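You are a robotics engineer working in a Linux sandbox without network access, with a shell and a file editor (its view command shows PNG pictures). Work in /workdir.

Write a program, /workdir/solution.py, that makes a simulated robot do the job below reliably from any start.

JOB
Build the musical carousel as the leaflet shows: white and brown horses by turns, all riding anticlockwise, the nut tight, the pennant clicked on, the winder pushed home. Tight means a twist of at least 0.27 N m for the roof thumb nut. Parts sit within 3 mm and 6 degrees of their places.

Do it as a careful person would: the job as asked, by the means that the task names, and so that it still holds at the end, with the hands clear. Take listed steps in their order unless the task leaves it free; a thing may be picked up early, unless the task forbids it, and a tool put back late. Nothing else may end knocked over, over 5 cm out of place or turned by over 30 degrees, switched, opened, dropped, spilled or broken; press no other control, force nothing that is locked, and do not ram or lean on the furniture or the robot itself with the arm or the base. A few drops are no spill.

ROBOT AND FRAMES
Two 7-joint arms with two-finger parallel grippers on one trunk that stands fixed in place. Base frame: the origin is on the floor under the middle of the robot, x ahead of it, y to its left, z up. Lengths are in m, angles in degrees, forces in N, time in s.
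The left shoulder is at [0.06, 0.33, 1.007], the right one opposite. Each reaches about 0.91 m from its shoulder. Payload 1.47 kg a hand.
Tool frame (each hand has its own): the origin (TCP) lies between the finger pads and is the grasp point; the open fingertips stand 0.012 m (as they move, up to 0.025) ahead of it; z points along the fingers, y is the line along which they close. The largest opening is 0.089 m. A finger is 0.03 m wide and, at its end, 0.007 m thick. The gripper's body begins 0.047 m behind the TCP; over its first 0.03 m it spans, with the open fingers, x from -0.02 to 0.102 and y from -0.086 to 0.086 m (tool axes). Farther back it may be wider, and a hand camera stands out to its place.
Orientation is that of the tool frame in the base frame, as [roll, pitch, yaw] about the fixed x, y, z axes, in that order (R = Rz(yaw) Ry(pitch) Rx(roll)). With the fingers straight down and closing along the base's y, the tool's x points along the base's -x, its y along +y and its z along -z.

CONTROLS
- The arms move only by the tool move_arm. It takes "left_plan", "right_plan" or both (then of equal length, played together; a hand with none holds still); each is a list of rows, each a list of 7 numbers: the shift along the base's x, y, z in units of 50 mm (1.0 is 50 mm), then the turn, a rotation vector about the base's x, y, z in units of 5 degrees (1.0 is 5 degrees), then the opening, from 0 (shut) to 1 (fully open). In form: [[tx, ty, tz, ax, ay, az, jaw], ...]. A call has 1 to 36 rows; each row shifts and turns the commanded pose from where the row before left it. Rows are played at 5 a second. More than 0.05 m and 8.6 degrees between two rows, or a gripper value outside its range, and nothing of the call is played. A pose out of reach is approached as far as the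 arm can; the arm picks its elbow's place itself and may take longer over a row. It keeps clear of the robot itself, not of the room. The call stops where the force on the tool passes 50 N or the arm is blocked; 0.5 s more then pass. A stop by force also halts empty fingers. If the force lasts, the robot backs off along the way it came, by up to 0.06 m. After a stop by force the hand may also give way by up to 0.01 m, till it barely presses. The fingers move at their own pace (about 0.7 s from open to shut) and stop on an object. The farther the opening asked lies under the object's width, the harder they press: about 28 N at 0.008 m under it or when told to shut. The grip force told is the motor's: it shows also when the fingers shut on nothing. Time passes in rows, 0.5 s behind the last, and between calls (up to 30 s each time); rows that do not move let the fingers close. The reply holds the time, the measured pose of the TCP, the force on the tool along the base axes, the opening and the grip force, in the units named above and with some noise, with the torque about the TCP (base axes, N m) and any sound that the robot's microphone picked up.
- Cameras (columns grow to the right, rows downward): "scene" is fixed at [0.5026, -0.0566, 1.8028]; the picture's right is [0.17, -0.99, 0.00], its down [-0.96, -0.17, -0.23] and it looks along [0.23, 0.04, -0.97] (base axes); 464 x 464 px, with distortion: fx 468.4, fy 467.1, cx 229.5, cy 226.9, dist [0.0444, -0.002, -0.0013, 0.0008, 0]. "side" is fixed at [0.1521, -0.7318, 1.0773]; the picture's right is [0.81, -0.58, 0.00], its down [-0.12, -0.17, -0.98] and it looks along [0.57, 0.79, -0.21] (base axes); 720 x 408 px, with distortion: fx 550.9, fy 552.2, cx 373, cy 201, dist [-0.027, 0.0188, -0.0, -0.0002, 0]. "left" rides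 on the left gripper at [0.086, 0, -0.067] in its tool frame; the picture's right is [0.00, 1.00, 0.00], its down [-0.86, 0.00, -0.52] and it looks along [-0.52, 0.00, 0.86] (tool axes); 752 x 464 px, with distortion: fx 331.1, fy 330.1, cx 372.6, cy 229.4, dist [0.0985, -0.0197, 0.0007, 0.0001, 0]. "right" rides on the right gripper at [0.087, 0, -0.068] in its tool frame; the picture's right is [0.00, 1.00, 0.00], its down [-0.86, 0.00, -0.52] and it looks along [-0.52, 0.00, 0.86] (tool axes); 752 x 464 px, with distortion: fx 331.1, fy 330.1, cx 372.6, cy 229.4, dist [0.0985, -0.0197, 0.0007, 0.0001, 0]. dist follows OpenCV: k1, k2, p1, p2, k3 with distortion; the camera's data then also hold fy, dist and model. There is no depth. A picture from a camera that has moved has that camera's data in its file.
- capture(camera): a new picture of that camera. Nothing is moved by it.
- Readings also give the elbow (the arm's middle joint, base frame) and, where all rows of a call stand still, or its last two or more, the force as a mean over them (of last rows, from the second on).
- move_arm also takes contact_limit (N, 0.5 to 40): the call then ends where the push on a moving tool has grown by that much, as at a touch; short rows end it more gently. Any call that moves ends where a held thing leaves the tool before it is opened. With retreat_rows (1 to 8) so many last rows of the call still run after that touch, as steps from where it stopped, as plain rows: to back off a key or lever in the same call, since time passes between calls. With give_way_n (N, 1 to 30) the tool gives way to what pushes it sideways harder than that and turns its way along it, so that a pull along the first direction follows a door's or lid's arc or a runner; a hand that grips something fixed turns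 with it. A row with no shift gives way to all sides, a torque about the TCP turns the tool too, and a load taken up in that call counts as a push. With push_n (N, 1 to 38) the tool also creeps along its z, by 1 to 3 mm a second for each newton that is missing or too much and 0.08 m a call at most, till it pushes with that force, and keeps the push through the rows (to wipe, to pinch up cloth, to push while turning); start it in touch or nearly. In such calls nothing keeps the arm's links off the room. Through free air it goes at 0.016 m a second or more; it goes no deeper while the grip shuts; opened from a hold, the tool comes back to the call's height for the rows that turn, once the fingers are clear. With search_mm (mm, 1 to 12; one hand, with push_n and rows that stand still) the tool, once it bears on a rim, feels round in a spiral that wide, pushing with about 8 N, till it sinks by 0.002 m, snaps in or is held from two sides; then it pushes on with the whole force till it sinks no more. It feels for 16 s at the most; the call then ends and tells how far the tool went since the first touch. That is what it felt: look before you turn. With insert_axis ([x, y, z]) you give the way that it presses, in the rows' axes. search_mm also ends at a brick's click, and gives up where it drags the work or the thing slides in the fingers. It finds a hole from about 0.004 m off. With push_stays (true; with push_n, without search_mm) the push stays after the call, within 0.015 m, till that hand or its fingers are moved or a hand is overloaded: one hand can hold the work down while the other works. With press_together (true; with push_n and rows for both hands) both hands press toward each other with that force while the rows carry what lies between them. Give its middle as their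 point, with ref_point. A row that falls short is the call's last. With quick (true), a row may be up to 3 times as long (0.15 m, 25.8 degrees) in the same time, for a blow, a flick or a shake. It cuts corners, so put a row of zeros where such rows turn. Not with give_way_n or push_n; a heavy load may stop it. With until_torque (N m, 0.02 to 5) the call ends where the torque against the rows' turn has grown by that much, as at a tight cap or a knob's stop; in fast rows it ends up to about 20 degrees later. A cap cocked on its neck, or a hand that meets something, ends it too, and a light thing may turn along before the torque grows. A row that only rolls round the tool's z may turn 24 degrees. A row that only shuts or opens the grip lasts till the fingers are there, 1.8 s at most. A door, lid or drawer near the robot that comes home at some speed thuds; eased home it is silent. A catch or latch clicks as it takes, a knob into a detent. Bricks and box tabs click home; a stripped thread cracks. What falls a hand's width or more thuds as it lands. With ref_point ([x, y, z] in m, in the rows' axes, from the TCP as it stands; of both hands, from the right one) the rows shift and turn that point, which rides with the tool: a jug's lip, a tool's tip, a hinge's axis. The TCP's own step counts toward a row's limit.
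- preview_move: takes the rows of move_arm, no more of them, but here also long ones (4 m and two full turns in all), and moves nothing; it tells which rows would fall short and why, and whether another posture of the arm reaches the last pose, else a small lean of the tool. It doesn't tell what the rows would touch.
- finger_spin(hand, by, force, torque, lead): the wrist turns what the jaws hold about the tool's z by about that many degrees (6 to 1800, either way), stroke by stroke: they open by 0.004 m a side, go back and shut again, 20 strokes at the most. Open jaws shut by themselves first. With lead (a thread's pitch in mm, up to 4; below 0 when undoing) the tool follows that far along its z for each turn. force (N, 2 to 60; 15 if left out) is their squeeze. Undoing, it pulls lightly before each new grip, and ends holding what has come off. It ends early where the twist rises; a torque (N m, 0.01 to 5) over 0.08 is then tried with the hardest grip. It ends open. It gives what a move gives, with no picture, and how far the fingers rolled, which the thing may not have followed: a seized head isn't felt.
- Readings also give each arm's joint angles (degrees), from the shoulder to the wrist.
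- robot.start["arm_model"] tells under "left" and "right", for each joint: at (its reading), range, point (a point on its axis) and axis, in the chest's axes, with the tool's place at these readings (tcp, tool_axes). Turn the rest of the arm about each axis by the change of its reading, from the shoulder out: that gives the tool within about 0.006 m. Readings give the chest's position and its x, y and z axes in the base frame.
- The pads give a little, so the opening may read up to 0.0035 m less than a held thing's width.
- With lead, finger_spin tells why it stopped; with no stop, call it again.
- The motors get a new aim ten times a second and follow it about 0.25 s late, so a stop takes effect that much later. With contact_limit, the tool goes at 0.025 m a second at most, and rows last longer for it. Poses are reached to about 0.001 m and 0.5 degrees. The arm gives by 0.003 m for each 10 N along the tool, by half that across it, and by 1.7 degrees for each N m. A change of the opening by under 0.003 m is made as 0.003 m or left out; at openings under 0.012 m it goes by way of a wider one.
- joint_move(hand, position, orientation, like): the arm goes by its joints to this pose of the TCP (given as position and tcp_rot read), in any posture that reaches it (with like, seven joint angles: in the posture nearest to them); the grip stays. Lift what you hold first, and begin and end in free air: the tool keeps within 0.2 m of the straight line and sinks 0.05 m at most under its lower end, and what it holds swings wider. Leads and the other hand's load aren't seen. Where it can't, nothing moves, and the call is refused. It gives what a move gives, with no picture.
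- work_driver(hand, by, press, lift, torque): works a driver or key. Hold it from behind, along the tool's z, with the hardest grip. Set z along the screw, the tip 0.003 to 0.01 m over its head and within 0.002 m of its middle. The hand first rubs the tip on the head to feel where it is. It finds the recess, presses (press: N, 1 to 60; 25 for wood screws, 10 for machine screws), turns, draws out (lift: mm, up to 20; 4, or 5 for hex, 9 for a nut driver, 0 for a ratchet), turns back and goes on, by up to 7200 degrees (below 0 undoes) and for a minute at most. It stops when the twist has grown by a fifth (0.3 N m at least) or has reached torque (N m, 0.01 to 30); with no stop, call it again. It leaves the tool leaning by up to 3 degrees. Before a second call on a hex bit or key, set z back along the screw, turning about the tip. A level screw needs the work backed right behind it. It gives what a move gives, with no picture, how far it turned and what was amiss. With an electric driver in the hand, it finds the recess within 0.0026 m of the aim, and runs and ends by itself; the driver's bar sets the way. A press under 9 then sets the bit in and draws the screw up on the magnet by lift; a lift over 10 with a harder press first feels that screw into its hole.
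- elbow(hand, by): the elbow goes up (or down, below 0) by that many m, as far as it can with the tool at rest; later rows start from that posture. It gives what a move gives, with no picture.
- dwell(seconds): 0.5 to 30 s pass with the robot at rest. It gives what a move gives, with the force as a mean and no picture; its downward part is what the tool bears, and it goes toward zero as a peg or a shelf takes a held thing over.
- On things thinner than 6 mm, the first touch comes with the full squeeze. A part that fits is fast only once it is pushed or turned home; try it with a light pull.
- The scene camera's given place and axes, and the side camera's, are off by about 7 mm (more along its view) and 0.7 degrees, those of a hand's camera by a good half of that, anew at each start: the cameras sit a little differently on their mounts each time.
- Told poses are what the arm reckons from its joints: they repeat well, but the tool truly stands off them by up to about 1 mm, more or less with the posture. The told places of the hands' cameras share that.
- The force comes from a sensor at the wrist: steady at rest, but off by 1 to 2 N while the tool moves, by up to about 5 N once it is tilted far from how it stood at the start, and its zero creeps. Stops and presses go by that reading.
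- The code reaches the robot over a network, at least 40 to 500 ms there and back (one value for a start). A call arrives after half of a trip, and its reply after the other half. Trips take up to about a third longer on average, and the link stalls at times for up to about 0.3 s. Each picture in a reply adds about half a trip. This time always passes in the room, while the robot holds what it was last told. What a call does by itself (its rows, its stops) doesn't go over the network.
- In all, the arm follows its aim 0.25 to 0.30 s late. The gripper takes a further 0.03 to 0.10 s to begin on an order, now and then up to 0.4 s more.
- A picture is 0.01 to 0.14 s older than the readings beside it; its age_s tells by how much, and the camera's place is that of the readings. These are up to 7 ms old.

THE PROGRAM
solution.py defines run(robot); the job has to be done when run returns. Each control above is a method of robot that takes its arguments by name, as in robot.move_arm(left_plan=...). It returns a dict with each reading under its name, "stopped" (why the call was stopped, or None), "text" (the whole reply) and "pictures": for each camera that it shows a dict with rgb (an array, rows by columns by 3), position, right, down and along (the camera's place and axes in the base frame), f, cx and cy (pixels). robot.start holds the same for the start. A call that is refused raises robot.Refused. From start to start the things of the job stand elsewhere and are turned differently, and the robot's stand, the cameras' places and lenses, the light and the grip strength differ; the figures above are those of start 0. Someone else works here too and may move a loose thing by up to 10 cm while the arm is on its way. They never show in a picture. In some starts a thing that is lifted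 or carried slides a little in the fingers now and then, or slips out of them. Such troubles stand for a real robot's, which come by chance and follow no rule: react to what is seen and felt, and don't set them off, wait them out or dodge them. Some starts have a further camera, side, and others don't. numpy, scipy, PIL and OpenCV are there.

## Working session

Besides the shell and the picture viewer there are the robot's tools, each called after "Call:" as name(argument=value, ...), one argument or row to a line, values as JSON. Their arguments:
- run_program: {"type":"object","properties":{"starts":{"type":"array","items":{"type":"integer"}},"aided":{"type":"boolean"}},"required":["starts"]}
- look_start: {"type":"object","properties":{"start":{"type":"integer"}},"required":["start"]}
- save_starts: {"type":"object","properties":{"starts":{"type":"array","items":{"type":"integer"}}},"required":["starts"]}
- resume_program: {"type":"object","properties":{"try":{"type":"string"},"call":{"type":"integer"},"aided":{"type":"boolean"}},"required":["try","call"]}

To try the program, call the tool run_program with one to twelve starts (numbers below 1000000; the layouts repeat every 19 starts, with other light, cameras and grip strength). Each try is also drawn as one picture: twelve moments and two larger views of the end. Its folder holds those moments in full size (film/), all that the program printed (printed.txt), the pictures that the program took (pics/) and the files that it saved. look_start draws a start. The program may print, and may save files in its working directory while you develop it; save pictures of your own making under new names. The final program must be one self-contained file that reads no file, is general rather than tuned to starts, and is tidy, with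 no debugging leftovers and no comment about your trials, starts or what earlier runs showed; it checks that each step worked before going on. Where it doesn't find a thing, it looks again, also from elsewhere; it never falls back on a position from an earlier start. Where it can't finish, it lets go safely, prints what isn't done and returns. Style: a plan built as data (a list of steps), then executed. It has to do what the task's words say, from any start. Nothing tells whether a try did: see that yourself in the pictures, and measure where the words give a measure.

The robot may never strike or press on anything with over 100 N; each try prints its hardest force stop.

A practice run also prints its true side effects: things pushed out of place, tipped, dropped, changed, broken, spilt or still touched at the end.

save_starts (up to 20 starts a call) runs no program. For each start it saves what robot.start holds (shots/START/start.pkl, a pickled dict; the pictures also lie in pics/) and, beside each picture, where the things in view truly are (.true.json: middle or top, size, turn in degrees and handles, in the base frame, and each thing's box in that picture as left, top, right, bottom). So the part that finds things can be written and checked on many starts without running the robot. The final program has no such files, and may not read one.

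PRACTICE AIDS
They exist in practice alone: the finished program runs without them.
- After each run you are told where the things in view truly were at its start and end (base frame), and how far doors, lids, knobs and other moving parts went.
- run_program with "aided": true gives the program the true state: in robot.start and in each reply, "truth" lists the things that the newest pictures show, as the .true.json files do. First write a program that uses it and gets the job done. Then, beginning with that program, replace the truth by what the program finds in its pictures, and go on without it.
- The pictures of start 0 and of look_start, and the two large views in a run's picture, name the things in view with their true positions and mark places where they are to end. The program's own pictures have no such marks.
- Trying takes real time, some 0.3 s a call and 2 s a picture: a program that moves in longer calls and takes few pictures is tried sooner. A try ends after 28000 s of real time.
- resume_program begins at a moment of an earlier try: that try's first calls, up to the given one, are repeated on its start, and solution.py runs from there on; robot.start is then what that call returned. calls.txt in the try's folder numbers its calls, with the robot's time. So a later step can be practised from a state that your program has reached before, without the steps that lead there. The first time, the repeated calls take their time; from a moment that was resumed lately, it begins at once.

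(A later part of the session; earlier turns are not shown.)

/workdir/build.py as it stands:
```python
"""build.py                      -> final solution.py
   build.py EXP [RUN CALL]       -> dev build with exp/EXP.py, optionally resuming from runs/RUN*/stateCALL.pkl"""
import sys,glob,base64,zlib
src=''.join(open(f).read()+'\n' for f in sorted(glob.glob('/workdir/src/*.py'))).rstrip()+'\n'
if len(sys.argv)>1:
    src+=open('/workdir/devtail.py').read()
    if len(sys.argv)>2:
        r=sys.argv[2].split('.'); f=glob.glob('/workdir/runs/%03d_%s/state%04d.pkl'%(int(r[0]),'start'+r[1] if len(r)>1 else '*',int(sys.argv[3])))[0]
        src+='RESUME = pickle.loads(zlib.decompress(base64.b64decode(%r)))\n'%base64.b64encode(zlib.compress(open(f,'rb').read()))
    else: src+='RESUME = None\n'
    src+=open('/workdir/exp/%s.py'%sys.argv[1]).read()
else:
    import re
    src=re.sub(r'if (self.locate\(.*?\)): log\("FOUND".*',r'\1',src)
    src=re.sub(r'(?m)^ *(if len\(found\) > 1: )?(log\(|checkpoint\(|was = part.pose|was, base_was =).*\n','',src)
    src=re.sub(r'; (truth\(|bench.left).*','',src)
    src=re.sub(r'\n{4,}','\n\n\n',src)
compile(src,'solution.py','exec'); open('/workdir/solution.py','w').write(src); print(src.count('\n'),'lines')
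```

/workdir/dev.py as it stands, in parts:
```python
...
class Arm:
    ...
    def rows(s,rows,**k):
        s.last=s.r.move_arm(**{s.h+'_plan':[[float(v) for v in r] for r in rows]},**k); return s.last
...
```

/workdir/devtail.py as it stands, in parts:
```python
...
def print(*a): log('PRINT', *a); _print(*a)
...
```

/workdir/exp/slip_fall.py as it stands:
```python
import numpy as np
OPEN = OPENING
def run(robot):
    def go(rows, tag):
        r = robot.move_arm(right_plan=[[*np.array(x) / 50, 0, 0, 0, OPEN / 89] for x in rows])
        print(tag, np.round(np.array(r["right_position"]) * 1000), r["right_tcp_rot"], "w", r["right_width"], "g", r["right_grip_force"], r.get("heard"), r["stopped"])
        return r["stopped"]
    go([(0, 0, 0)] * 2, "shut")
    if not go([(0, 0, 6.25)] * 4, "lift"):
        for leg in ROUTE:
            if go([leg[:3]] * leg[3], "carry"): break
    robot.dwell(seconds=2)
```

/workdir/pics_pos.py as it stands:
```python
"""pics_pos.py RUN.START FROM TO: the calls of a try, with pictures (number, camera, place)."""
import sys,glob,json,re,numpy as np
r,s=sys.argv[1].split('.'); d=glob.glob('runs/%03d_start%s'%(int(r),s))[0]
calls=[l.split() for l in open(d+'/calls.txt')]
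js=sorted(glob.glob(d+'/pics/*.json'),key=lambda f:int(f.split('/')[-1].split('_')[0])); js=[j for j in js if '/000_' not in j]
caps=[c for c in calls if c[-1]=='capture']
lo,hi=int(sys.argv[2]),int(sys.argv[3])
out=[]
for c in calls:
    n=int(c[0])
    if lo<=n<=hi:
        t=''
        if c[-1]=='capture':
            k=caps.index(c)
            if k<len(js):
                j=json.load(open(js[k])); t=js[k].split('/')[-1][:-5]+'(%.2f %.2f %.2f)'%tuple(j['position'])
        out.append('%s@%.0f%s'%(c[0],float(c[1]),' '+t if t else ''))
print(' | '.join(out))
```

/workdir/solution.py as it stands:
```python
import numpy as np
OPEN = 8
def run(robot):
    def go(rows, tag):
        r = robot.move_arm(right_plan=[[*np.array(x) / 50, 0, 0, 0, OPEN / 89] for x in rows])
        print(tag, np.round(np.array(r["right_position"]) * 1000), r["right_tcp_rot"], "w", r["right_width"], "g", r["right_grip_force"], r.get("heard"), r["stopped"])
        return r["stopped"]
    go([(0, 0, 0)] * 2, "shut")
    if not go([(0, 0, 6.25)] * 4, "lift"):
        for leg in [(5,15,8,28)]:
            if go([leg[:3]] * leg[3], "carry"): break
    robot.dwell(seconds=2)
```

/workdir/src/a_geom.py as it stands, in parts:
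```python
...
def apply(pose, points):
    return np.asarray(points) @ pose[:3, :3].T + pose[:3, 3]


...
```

Call:
resume_program(
  try="runs/043_start133",
  call=195,
)

```text
start 133: the program ran to its end; ended at 501 s after 4 calls; force stops 0; side effects: mc horse2 is still touched; picture: runs/046_start133/film.png
truly, at the start (base frame, m): carousel drum middle [0.704, -0.012, 0.854], turned -91.0 degrees; music movement middle [0.582, 0.157, 0.762], turned -91.0 degrees; drum cover middle [0.779, 0.268, 0.756], turned -91.0 degrees; carousel platform middle [0.62, 0.274, 0.758], turned -91.0 degrees; white carousel horse middle [0.573, -0.146, 0.797], turned -91.0 degrees; brown carousel horse middle [0.572, -0.236, 0.797], turned -91.0 degrees; white carousel horse middle [0.57, -0.326, 0.797], turned -91.0 degrees; brown carousel horse middle [0.637, -0.192, 0.797], turned -91.0 degrees; mirror column middle [0.634, -0.295, 0.792], turned -91.0 degrees; carousel roof middle [0.759, -0.287, 0.769], turned -91.0 degrees; carousel winder middle [0.657, 0.155, 0.764], turned -91.0 degrees; roof thumb nut middle [0.576, 0.082, 0.761], turned -91.0 degrees; carousel pennant middle [0.573, -0.055, 0.768], turned -91.0 degrees; carousel project board middle [0.704, -0.011, 0.751], turned -91.0 degrees
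truly, at the end (base frame, m): carousel drum middle [0.704, -0.01, 0.854], turned -91.0 degrees; drum cover middle [0.704, -0.009, 0.796], turned -91.0 degrees; carousel platform middle [0.704, -0.008, 0.813], turned -93.0 degrees; white carousel horse middle [0.574, -0.147, 0.797], turned -91.0 degrees; brown carousel horse middle [0.659, -0.008, 0.856], turned -93.0 degrees; white carousel horse middle [0.711, 0.093, 1.044], turned -88.0 degrees; brown carousel horse middle [0.749, -0.009, 0.856], turned 86.0 degrees; mirror column middle [0.634, -0.294, 0.792], turned -91.0 degrees; carousel roof middle [0.759, -0.287, 0.769], turned -91.0 degrees; carousel winder middle [0.702, -0.082, 0.773], turned -91.0 degrees; roof thumb nut middle [0.576, 0.082, 0.761], turned -91.0 degrees; carousel pennant middle [0.573, -0.055, 0.768], turned -91.0 degrees; carousel project board middle [0.704, -0.011, 0.751], turned -91.0 degrees; carousel leaflet middle [1.025, -0.029, 0.873], turned -96.0 degrees
shut [ 571. -335.  847.] [-173.4, -42.5, 54.7] w 0.0116 g 18.3 None None
lift [ 572. -336.  872.] [-173.4, -42.5, 54.7] w 0.0116 g 18.4 None None
carry [ 712.   85. 1096.] [-173.6, -42.8, 54.9] w 0.0116 g 18.5 None None
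```

```bash
cd /workdir; mk(){ sed "s/= OPENING/= $1/; s/in ROUTE/in $2/" exp/slip_fall.py > solution.py; }; mk 8 "[(5,15,8,20)]"; head -3 solution.py
```

```text
import numpy as np
OPEN = 8
def run(robot):
```

Call:
resume_program(
  try="runs/043_start131",
  call=260,
)

```text
start 131: the program ran to its end; ended at 761 s after 3 calls; force stops 0; side effects: mc horse1 on the floor; picture: runs/047_start131/film.png
truly, at the start (base frame, m): carousel drum middle [0.701, 0.003, 0.854], turned -92.0 degrees; music movement middle [0.58, 0.173, 0.762], turned -92.0 degrees; drum cover middle [0.778, 0.282, 0.756], turned -92.0 degrees; carousel platform middle [0.618, 0.29, 0.758], turned -92.0 degrees; white carousel horse middle [0.569, -0.129, 0.797], turned -92.0 degrees; brown carousel horse middle [0.566, -0.219, 0.797], turned -92.0 degrees; white carousel horse middle [0.564, -0.309, 0.797], turned -92.0 degrees; brown carousel horse middle [0.632, -0.176, 0.797], turned -92.0 degrees; mirror column middle [0.628, -0.279, 0.792], turned -92.0 degrees; carousel roof middle [0.753, -0.272, 0.769], turned -92.0 degrees; carousel winder middle [0.655, 0.17, 0.764], turned -92.0 degrees; roof thumb nut middle [0.573, 0.098, 0.761], turned -92.0 degrees; carousel pennant middle [0.57, -0.039, 0.768], turned -92.0 degrees; carousel project board middle [0.701, 0.004, 0.751], turned -92.0 degrees
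truly, at the end (base frame, m): carousel drum middle [0.7, 0.003, 0.854], turned -92.0 degrees; music movement middle [0.7, -0.026, 0.774], turned -92.0 degrees; drum cover middle [0.7, 0.005, 0.796], turned -91.0 degrees; carousel platform middle [0.7, 0.004, 0.813], turned 179.0 degrees; white carousel horse middle [0.569, -0.13, 0.797], turned -92.0 degrees; brown carousel horse middle [0.384, -0.247, 0.006], turned -74.0 degrees; white carousel horse middle [0.564, -0.31, 0.797], turned -92.0 degrees; brown carousel horse middle [0.633, -0.177, 0.797], turned -92.0 degrees; mirror column middle [0.628, -0.279, 0.792], turned -92.0 degrees; carousel roof middle [0.753, -0.272, 0.769], turned -92.0 degrees; carousel winder middle [0.698, -0.069, 0.773], turned -92.0 degrees; roof thumb nut middle [0.573, 0.098, 0.761], turned -92.0 degrees; carousel pennant middle [0.57, -0.039, 0.768], turned -92.0 degrees; carousel project board middle [0.701, 0.004, 0.751], turned -92.0 degrees
shut [ 567. -221.  850.] [-180.0, -15.3, -62.0] w 0.012 g 17.5 None None
lift [ 567. -221.  875.] [179.9, -15.3, -61.9] w 0.0084 g 0.2 None stopped in row 4 (right hand): the held thing left the tool; the commanded pose is now the measured one
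```

```bash
cd /workdir; ls runs/047_start131/film runs/044_start133/film; cat runs/047_start131/calls.txt | tail -4
```

```text
runs/044_start133/film:
00_0s.png
01_29s.png
02_61s.png
03_116s.png
04_143s.png
05_174s.png
06_204s.png
07_250s.png
08_294s.png
09_369s.png
10_432s.png
11_497s.png

runs/047_start131/film:
00_0s.png
01_36s.png
02_95s.png
03_114s.png
04_149s.png
05_190s.png
06_270s.png
07_341s.png
08_427s.png
09_502s.png
10_633s.png
11_761s.png
260 755.0 s move_arm
261 756.9 s move_arm
262 758.6 s move_arm
263 761.4 s dwell
```

View /workdir/runs/047_start131/film.png

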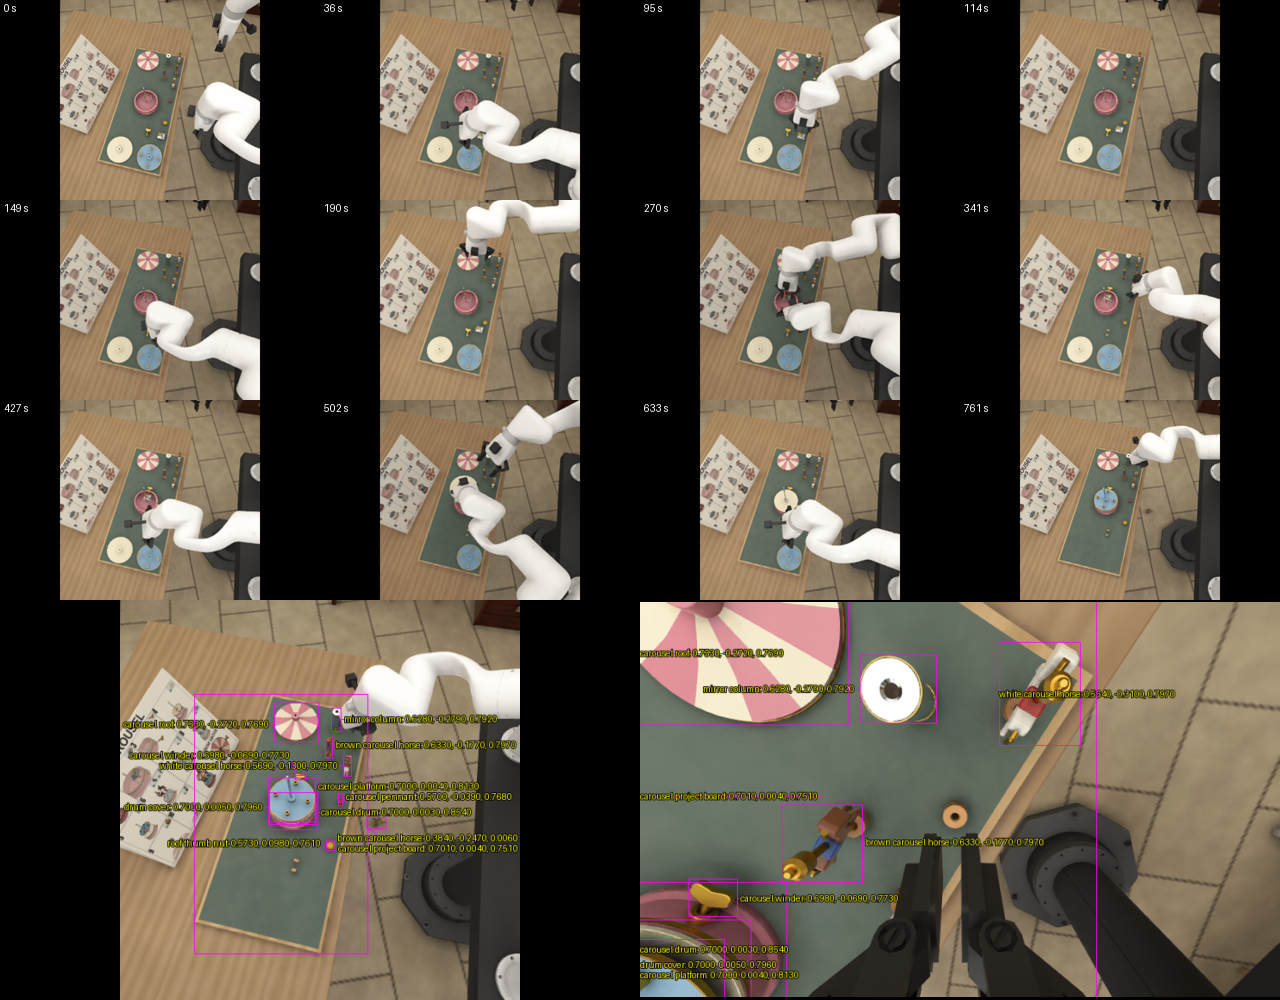

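```bash
cd /workdir && cat > exp/slip_lean.py <<'E'
import numpy as np
from scipy.spatial.transform import Rotation as R
OPEN, FOOT, WAY, AFTER = PARAMS
def run(robot):
    def go(rows, tag):
        r = robot.move_arm(right_plan=[[*np.array(x[:3]) / 50, 0, x[3] / 5, 0, OPEN / 89] for x in rows])
        print(tag, np.round(np.array(r["right_position"]) * 1000), r["right_tcp_rot"], "w", r["right_width"], "g", r["right_grip_force"], r["right_force"], r.get("heard"), r["stopped"])
        return r
    tcp = np.array(go([(0, 0, 0, 0)] * 2, "shut")["right_position"]) * 1000
    rel = tcp - FOOT; last = np.r_[tcp, 0]; rows = []
    for ahead, rise, lean in WAY:
        now = np.r_[np.array(FOOT) + (ahead, 0, rise) + R.from_euler("y", lean, degrees=True).apply(rel), lean]; rows.append(now - last); last = now
    if not go(rows, "lift")["stopped"]: go([(*AFTER[:3], 0)] * AFTER[3], "carry")
    robot.dwell(seconds=2)
E
cat > mk.sh <<'E'
sed "s/= PARAMS/= $1/" exp/slip_lean.py > solution.py
E
sh mk.sh "8, (566,-219,749), [(0,6,2),(0,12,6),(0,18,11),(0,22,16)], (5,10,0,6)"; head -3 solution.py
```

```text
import numpy as np
from scipy.spatial.transform import Rotation as R
OPEN, FOOT, WAY, AFTER = 8, (566,-219,749), [(0,6,2),(0,12,6),(0,18,11),(0,22,16)], (5,10,0,6)
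```

Call:
resume_program(
  try="runs/043_start131",
  call=260,
)

```text
start 131: the program ran to its end; ended at 763 s after 4 calls; force stops 0; side effects: mc horse1 is still touched; mc horse3 is still touched; picture: runs/048_start131/film.png
truly, at the start (base frame, m): carousel drum middle [0.701, 0.003, 0.854], turned -92.0 degrees; music movement middle [0.58, 0.173, 0.762], turned -92.0 degrees; drum cover middle [0.778, 0.282, 0.756], turned -92.0 degrees; carousel platform middle [0.618, 0.29, 0.758], turned -92.0 degrees; white carousel horse middle [0.569, -0.129, 0.797], turned -92.0 degrees; brown carousel horse middle [0.566, -0.219, 0.797], turned -92.0 degrees; white carousel horse middle [0.564, -0.309, 0.797], turned -92.0 degrees; brown carousel horse middle [0.632, -0.176, 0.797], turned -92.0 degrees; mirror column middle [0.628, -0.279, 0.792], turned -92.0 degrees; carousel roof middle [0.753, -0.272, 0.769], turned -92.0 degrees; carousel winder middle [0.655, 0.17, 0.764], turned -92.0 degrees; roof thumb nut middle [0.573, 0.098, 0.761], turned -92.0 degrees; carousel pennant middle [0.57, -0.039, 0.768], turned -92.0 degrees; carousel project board middle [0.701, 0.004, 0.751], turned -92.0 degrees
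truly, at the end (base frame, m): carousel drum middle [0.7, 0.003, 0.854], turned -92.0 degrees; drum cover middle [0.7, 0.005, 0.796], turned -91.0 degrees; carousel platform middle [0.7, 0.004, 0.813], turned 179.0 degrees; white carousel horse middle [0.569, -0.13, 0.797], turned -92.0 degrees; brown carousel horse middle [0.611, -0.16, 0.818], turned -92.0 degrees; white carousel horse middle [0.564, -0.31, 0.797], turned -92.0 degrees; brown carousel horse middle [0.635, -0.173, 0.797], turned -95.0 degrees; mirror column middle [0.628, -0.279, 0.792], turned -92.0 degrees; carousel roof middle [0.753, -0.272, 0.769], turned -92.0 degrees; carousel winder middle [0.698, -0.069, 0.773], turned -92.0 degrees; roof thumb nut middle [0.573, 0.098, 0.761], turned -92.0 degrees; carousel pennant middle [0.57, -0.039, 0.768], turned -92.0 degrees; carousel project board middle [0.701, 0.004, 0.751], turned -92.0 degrees; carousel leaflet middle [1.038, 0.017, 0.873], turned -98.0 degrees
shut [ 567. -221.  850.] [-180.0, -15.3, -62.0] w 0.012 g 17.5 [-0.2, 0.5, 0.3] None None
lift [ 596. -221.  868.] [165.7, -7.2, -59.0] w 0.012 g 17.9 [-0.3, 0.1, 0.0] None None
carry [ 626. -162.  869.] [165.9, -7.4, -59.1] w 0.012 g 17.9 [-0.1, 0.1, 2.8] None None
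```

```bash
cd /workdir && sh mk.sh "8, (566,-219,749), [(0,7,2),(0,14,6),(0,22,11),(0,30,16)], (4,0,8,8)"; head -3 solution.py | tail -1
```

```text
OPEN, FOOT, WAY, AFTER = 8, (566,-219,749), [(0,7,2),(0,14,6),(0,22,11),(0,30,16)], (4,0,8,8)
```

Call:
resume_program(
  try="runs/043_start131",
  call=260,
)

```text
start 131: the program ran to its end; ended at 764 s after 4 calls; force stops 0; side effects: mc horse1 is still touched; picture: runs/049_start131/film.png
truly, at the start (base frame, m): carousel drum middle [0.701, 0.003, 0.854], turned -92.0 degrees; music movement middle [0.58, 0.173, 0.762], turned -92.0 degrees; drum cover middle [0.778, 0.282, 0.756], turned -92.0 degrees; carousel platform middle [0.618, 0.29, 0.758], turned -92.0 degrees; white carousel horse middle [0.569, -0.129, 0.797], turned -92.0 degrees; brown carousel horse middle [0.566, -0.219, 0.797], turned -92.0 degrees; white carousel horse middle [0.564, -0.309, 0.797], turned -92.0 degrees; brown carousel horse middle [0.632, -0.176, 0.797], turned -92.0 degrees; mirror column middle [0.628, -0.279, 0.792], turned -92.0 degrees; carousel roof middle [0.753, -0.272, 0.769], turned -92.0 degrees; carousel winder middle [0.655, 0.17, 0.764], turned -92.0 degrees; roof thumb nut middle [0.573, 0.098, 0.761], turned -92.0 degrees; carousel pennant middle [0.57, -0.039, 0.768], turned -92.0 degrees; carousel project board middle [0.701, 0.004, 0.751], turned -92.0 degrees
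truly, at the end (base frame, m): carousel drum middle [0.7, 0.003, 0.854], turned -92.0 degrees; drum cover middle [0.7, 0.005, 0.796], turned -91.0 degrees; carousel platform middle [0.7, 0.004, 0.813], turned 179.0 degrees; white carousel horse middle [0.569, -0.13, 0.797], turned -92.0 degrees; brown carousel horse middle [0.612, -0.22, 0.889], turned -94.0 degrees; white carousel horse middle [0.564, -0.31, 0.797], turned -92.0 degrees; brown carousel horse middle [0.633, -0.177, 0.797], turned -92.0 degrees; mirror column middle [0.628, -0.279, 0.792], turned -92.0 degrees; carousel roof middle [0.753, -0.272, 0.769], turned -92.0 degrees; carousel winder middle [0.698, -0.069, 0.773], turned -92.0 degrees; roof thumb nut middle [0.573, 0.098, 0.761], turned -92.0 degrees; carousel pennant middle [0.57, -0.039, 0.768], turned -92.0 degrees; carousel project board middle [0.701, 0.004, 0.751], turned -92.0 degrees
shut [ 567. -221.  850.] [-180.0, -15.3, -62.0] w 0.012 g 17.5 [-0.2, 0.5, 0.3] None None
lift [ 595. -221.  875.] [165.7, -7.2, -59.0] w 0.012 g 17.9 [0.0, 0.4, 0.2] None None
carry [ 627. -221.  940.] [165.8, -7.3, -59.1] w 0.0116 g 17.8 [-0.2, 0.3, -0.2] None None
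```

```bash
cd /workdir && python build.py
python pics_pos.py 43.126 520 1040 | tr '|' '\n' | grep "_" | tr '\n' '|' | cut -c1-5000
```

```text
2166 lines
 528@1262 579_left(0.72 0.00 1.14) | 529@1263 580_right(0.71 -0.25 1.03) | 532@1273 584_right(0.71 -0.24 0.85) | 543@1299 595_left(0.47 -0.06 0.91) | 544@1300 596_right(0.71 -0.23 0.86) | 548@1312 600_right(0.71 -0.22 0.85) | 555@1330 607_left(0.68 0.08 1.11) | 580@1359 633_left(0.71 0.04 1.08) | 602@1384 655_left(0.71 0.04 1.08) | 624@1410 678_left(0.71 0.04 1.08) | 646@1435 700_left(0.71 0.04 1.08) | 668@1462 722_left(0.71 0.04 1.08) | 690@1487 745_left(0.71 0.04 1.08) | 712@1513 767_left(0.71 0.04 1.08) | 734@1538 789_left(0.71 0.04 1.08) | 756@1564 812_left(0.71 0.05 1.08) | 778@1589 834_left(0.71 0.05 1.08) | 800@1615 856_left(0.71 0.05 1.08) | 822@1640 878_left(0.71 0.05 1.08) | 844@1666 901_left(0.71 0.05 1.08) | 866@1692 923_left(0.71 0.05 1.08) | 873@1703 930_left(0.68 0.10 1.11) | 874@1704 931_right(0.71 -0.22 0.85) | 877@1720 934_right(0.54 -0.18 0.82) | 886@1750 944_right(0.68 -0.08 1.00) | 887@1750 945_left(0.47 0.10 1.11) | 895@1768 953_left(0.47 0.10 1.11) | 896@1773 954_right(0.67 -0.12 1.03) | 900@1793 958_left(0.72 0.19 1.06) | 911@1813 969_left(0.72 0.19 1.05) | 912@1814 970_right(0.54 -0.56 1.10) | 915@1825 974_right(0.71 -0.23 0.85) | 931@1868 990_left(0.46 -0.05 0.91) | 932@1873 991_right(0.69 -0.21 0.86) | 940@1907 999_left(0.54 -0.14 0.82) | 941@1912 1000_right(0.55 -0.56 1.10) | 947@1935 1007_left(0.67 0.13 0.99) | 949@1939 1009_left(0.53 0.16 0.98) | 951@1948 1011_left(0.69 0.30 1.00) | 953@1952 1013_left(0.54 0.27 0.92) | 955@1958 1015_left(0.71 0.22 1.05) | 958@1969 1018_right(0.67 -0.09 0.99) | 960@1973 1020_right(0.54 -0.13 0.98) | 962@1982 1022_right(0.69 -0.27 1.01) | 964@1986 1024_right(0.54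 -0.24 0.92) | 966@1992 1026_right(0.71 -0.19 1.06) | 969@2034 1030_right(0.71 -0.12 0.92) | 976@2061 1037_right(0.65 -0.08 0.89) | 977@2061 1038_left(0.54 0.55 1.10) | 983@2071 1044_left(0.54 0.55 1.10) | 984@2072 1045_right(0.61 -0.06 0.93) | 988@2095 1049_left(0.73 -0.13 0.92) | 998@2133 1059_left(0.66 0.27 0.88) | 999@2133 1060_right(0.43 0.12 0.83) | 1004@2141 1065_left(0.66 0.26 0.93) | 1005@2141 1066_right(0.43 0.12 0.83) | 1009@2185 1071_left(0.66 0.30 0.87) | 1018@2206 1080_left(0.66 0.28 0.82) | 1019@2207 1081_right(0.44 0.12 0.83) | 1028@2220 1090_left(0.66 0.29 0.87) | 1029@2220 1091_right(0.44 0.12 0.83) | 1033@2262 1096_left(0.66 0.29 0.87) |
```

```bash
cd /workdir && cat > sheet.py <<'E'
import sys,glob
from PIL import Image
r,s=sys.argv[1].split('.'); d=glob.glob('runs/%03d_start%s'%(int(r),s))[0]
ims=[Image.open(f'{d}/pics/{n}.png').convert('RGB') for n in sys.argv[3:]]
W,H=ims[0].size; S=Image.new('RGB',(W*2,H*((len(ims)+1)//2)))
for i,im in enumerate(ims): S.paste(im,((i%2)*W,(i//2)*H))
S.save(sys.argv[2])
E
python sheet.py 43.126 v/s126.png 584_right 600_right 931_right 974_right 990_left 991_right 999_left 1030_right; python pics_pos.py 43.126 912 945
```

```text
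912@1814 970_right(0.54 -0.56 1.10) | 913@1820 | 914@1825 | 915@1825 974_right(0.71 -0.23 0.85) | 916@1831 | 917@1834 | 918@1835 | 919@1836 | 920@1838 | 921@1839 | 922@1847 | 923@1848 | 924@1851 | 925@1854 | 926@1858 | 927@1862 | 928@1864 | 929@1865 | 930@1868 | 931@1868 990_left(0.46 -0.05 0.91) | 932@1873 991_right(0.69 -0.21 0.86) | 933@1880 | 934@1881 | 935@1890 | 936@1891 | 937@1895 | 938@1904 | 939@1906 | 940@1907 999_left(0.54 -0.14 0.82) | 941@1912 1000_right(0.55 -0.56 1.10) | 942@1915 | 943@1916 | 944@1926 | 945@1928
```

View /workdir/v/s126.png

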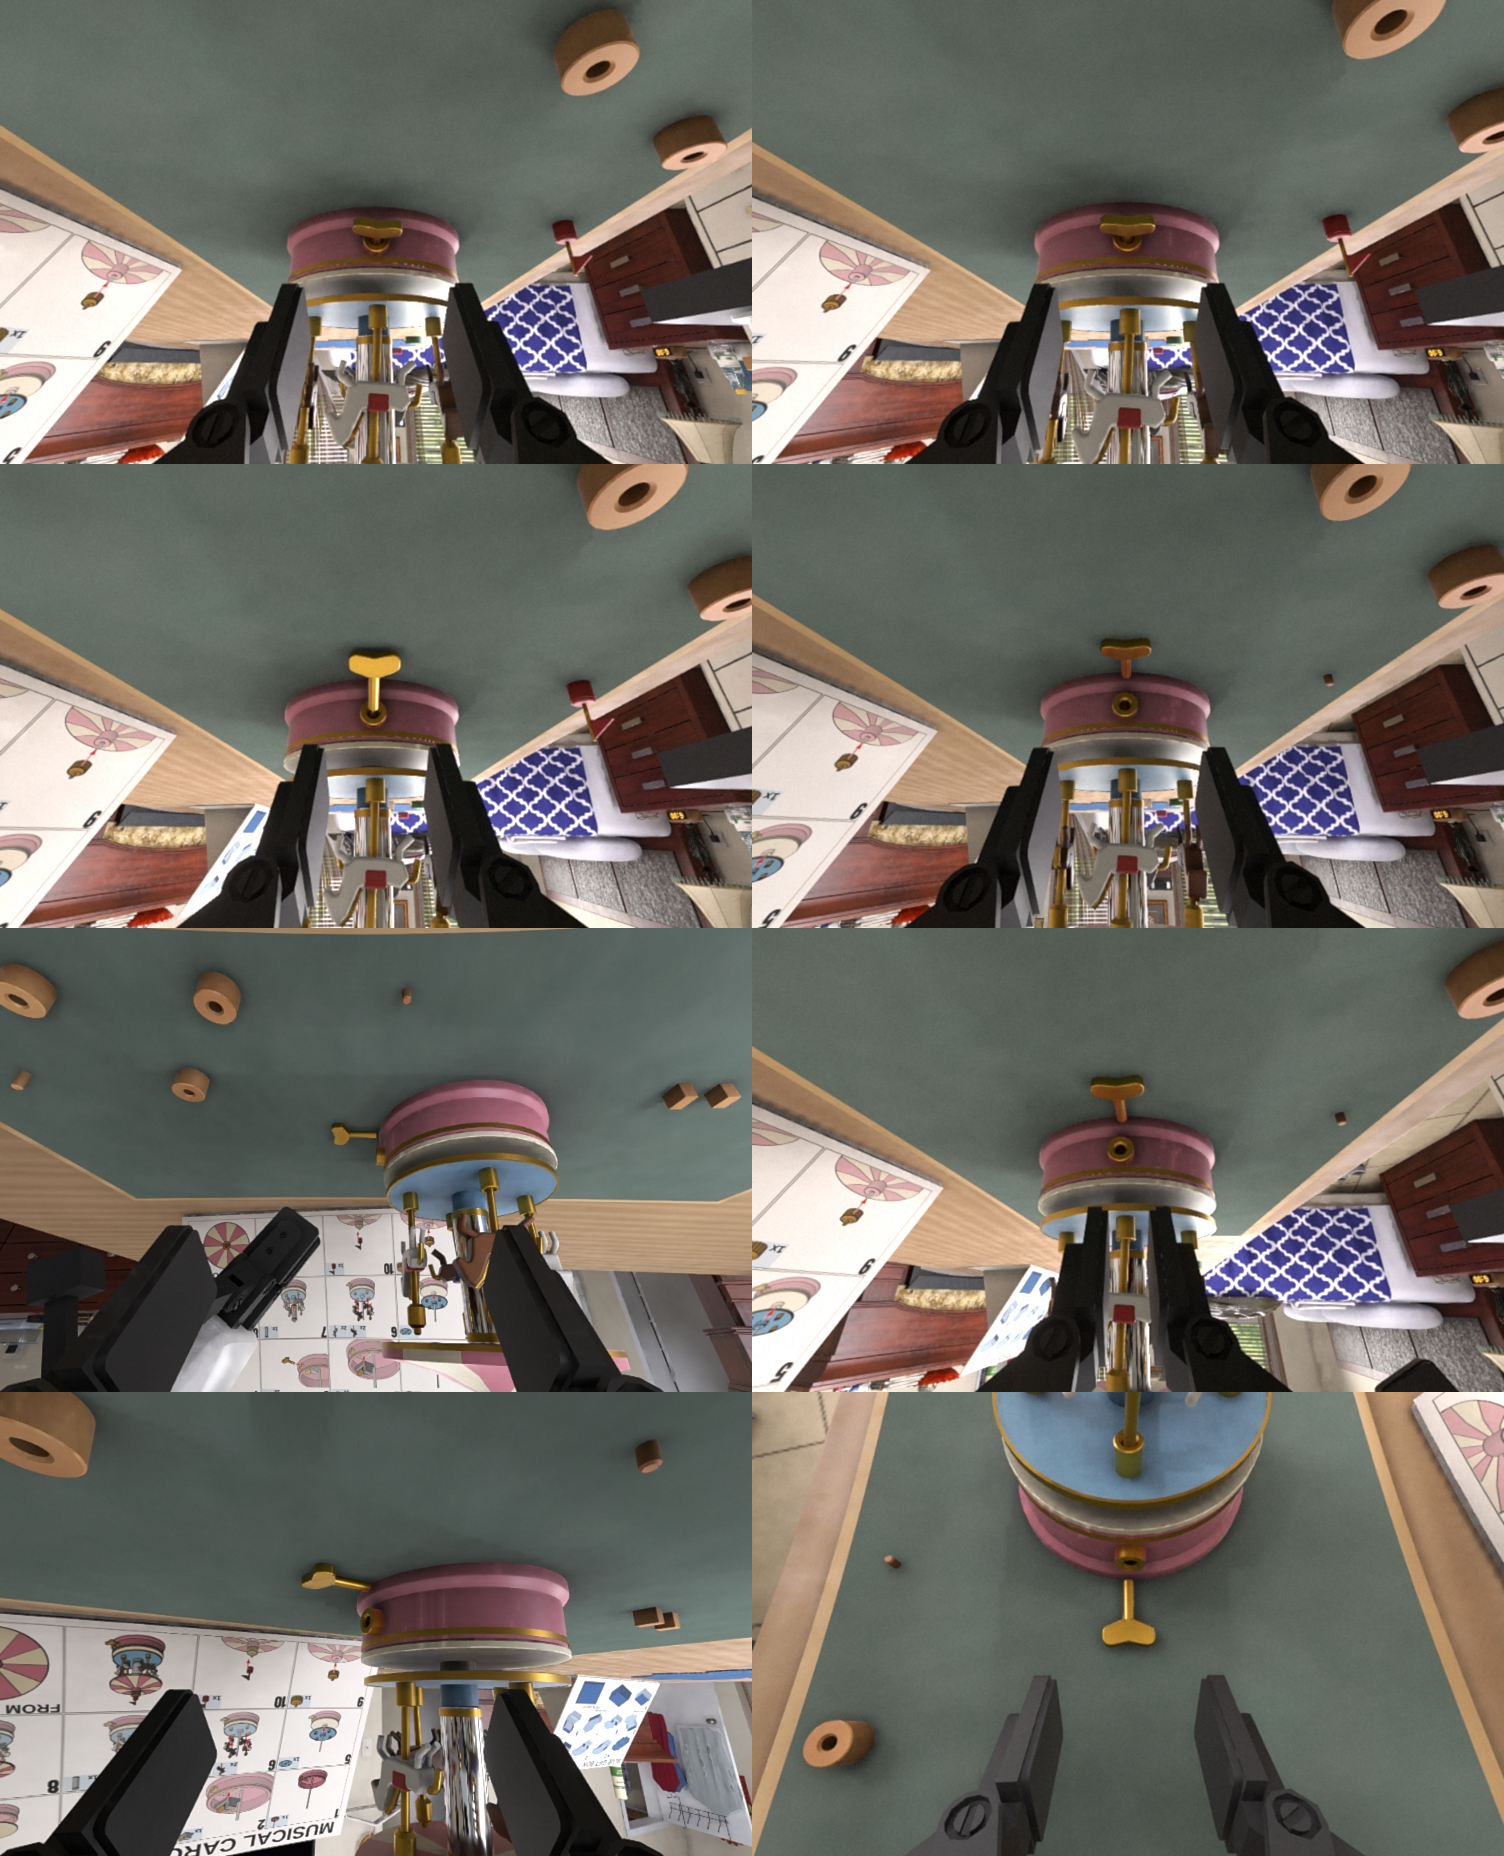

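```bash
cd /workdir
for d in runs/04[12]_start*; do echo -n "$(basename $d | cut -d_ -f2):$(grep -c TWISTS $d/log.txt) "; done; echo; grep -h "TWISTS" runs/042_start11[2-5]/log.txt | cut -c1-150; cat t14.py | head -60; cat t25.py; cat exp/full.py
```

```text
start100:1 start101:2 start102:2 start103:2 start104:2 start105:1 start106:2 start107:0 start108:1 start109:2 start110:1 start111:1 start112:1 start113:2 start114:2 start115:2 start116:2 start117:2 start118:2 start119:1 start120:1 start121:1 start122:3 start123:3 
TWISTS [0. 0.27 0.33 0.36 0.38] 28.2
TWISTS [0. 0.27 0.32 0.32 0.38 0.33 0.29 0.29 0.18 0.15 0.11 0.08 0.1 ] 28.0
TWISTS [0. 0.04 0.15 0.26 0.33 0.32 0.26 0.2 0.19 0.12 0.09 -0.01 0.07] 28.0
TWISTS [0. 0.26 0.25 0.36 0.25 0.22 0.18 0.18 0.12 0.04 0.02 0.08 0.26] 27.9
TWISTS [0. 0.17 0.28 0.37 0.44] 28.1
TWISTS [0. 0.24 0.27 0.17 0.13 0.1 0.08 0.09 0.18 0.23 0.3 0.33 0.35] 27.9
TWISTS [0. 0.31 0.38 0.29 0.26 0.27 0.19 0.18 0.1 0.06 0.12 0.27 0.34] 27.7
from off import *
def why(b,step,gs=None,hands=None,held=False):
    part,base=b.named(step.part),b.named(step.base)
    for hand in hands or b.hands:
        pts=b.obstacles(hand,without=[part]+[b.other(hand)]*(not held)); out=[]
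        for g in gs or step.grips:
            if not fits(g,part): continue
            seat=step.seats(part,base)[0][1]; take,leave=part.pose@g.tool,base.pose@seat@g.tool; s=''
            st=[(take,g.wide),(take@BACK_OFF,g.wide),(leave,g.loose),(base.pose@step.before(seat)@g.tool,g.width),(leave@BACK_OFF,g.loose)]
            if step.wheel: st.append((base.pose@turn(z=step.wheel)@seat@g.tool,g.loose))
            for pose,op in st:
                j=hand.chain.posture(pose); s+=' J' if j is None else ' H' if underside(pose,op)<0.7494 else ' %d/%d'%(100*strain(j),1000*hand.clearance(pose,op,pts,j))
            if s.count('J')<3: out.append('%.0f,%.0f:%s'%(heading_of(g.tool),180-tilt_of(g.tool),s))
        print(hand.side,'; '.join(out))
def put(h,pose,width):
    h.told=pose; h.error=np.eye(4); h.width=h.opening=width; h.reply=dict(h.reply); h.reply[h.side+'_joint angles']=h.chain.posture(pose)
def built(x,y,yaw,upto,run='32.3',call=25):
    b=load_state(run,call); d=b.parts['drum']; d.pose=shift(x,y,d.pose[2,3])@turn(z=yaw)
    for st in PLAN[:upto]:
        p=b.parts[st.part]; p.parent,p.local=b.parts[st.base],st.seat
        if st.wheel>0: p.parent.local=p.parent.local@turn(z=st.wheel); p.parent.wheeled=90
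    for h in b.hands: put(h,h.rest,WIDEST)
    return b
if __name__=='__main__':
  for x,y,yaw in ((0.71,0,-90),(0.70,0.018,-92),(0.72,0.03,-88),(0.70,-0.02,-93),(0.715,-0.02,-90),(0.725,0,-95)):
    b=built(x,y,yaw,11); print('==',x,y,yaw)
    try:
        h,g,seat=choose_grip(b,HOLD_WINDER,b.hands); put(h,b.parts['winder'].pose@g.tool,g.width); h.held=b.parts['winder']; print('hold',h.side,180-tilt_of(g.tool))
    except Trouble as e: print(e); why(b,HOLD_WINDER); continue

    try:
        h,g,seat=choose_grip(b,PLAN[11],[b.other(h)]); print('->',h.side,heading_of(g.tool))
        h.opening=0.05; r=h.route(b.parts['nut'].pose@g.tool@BACK_OFF,b.obstacles(h),b.edge); print('route',r and len(r))
    except Trouble as e: print(e)
"""planner-only recovery of parts lying at random: t25.py PART FROM TO"""
from t17 import *
name=sys.argv[1]
for seed in range(int(sys.argv[2]),int(sys.argv[3])):
    rng=np.random.default_rng(seed); ks=[k for k,st in enumerate(PLAN) if name in st.part and st.part not in [s.part for s in PLAN[:k]]]; i=ks[rng.integers(len(ks))]
    D=load_state('38.74',25).parts['drum'].pose; b=built(*D[:2,3],yaw_of(D),i,'38.74',25); p=b.parts[PLAN[i].part]; home=p.pose[:3,3]
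    tree=KDTree(np.concatenate([apply(t.pose,t.surface)[:,:2] for t in b.things[1:] if t is not p]))
    while True:
        lie={'horse':turn(x=90*rng.choice([-1,1])),'column':turn(x=90),'pennant':turn(x=90*rng.choice([-1,1])),'nut':turn(x=rng.choice([0,90,135])),'winder':turn(x=rng.choice([0])),
             'movement':turn(x=rng.choice([0,90,-90]))}.get(name,np.eye(4))
        at=home+rng.uniform(0,1)**2*(D[:3,3]-home)+rng.normal(0,0.045,3); 
        p.pose=shift(at[0],at[1],b.board.pose[2,3])@turn(z=rng.uniform(0,360))@p.resting(lie); p.fallen=True
        if at[0]>0.56 and tree.query(apply(p.pose,p.surface)[:,:2])[0].min()>1*MM: break
    t=time.time(); print(seed,p.name[:8],'(%.0f %.0f dir%.0f t%.0f)'%(*p.middle[:2]/MM,np.degrees(np.arctan2(p.pose[1,2],p.pose[0,2])),tilt_of(p.pose)),*chain(b,PLAN[i]),'%.0fs'%(time.time()-t),sep='|',flush=True)
_run = run
@guarded
def run(robot):
    spy = begin(robot)
    if RESUME:
        Bench.survey = lambda self: None
        PLAN[:] = PLAN[len(PLAN) - RESUME['bench']['left']:]
    _run(spy); log('END cpu %.0f' % time.process_time())
```

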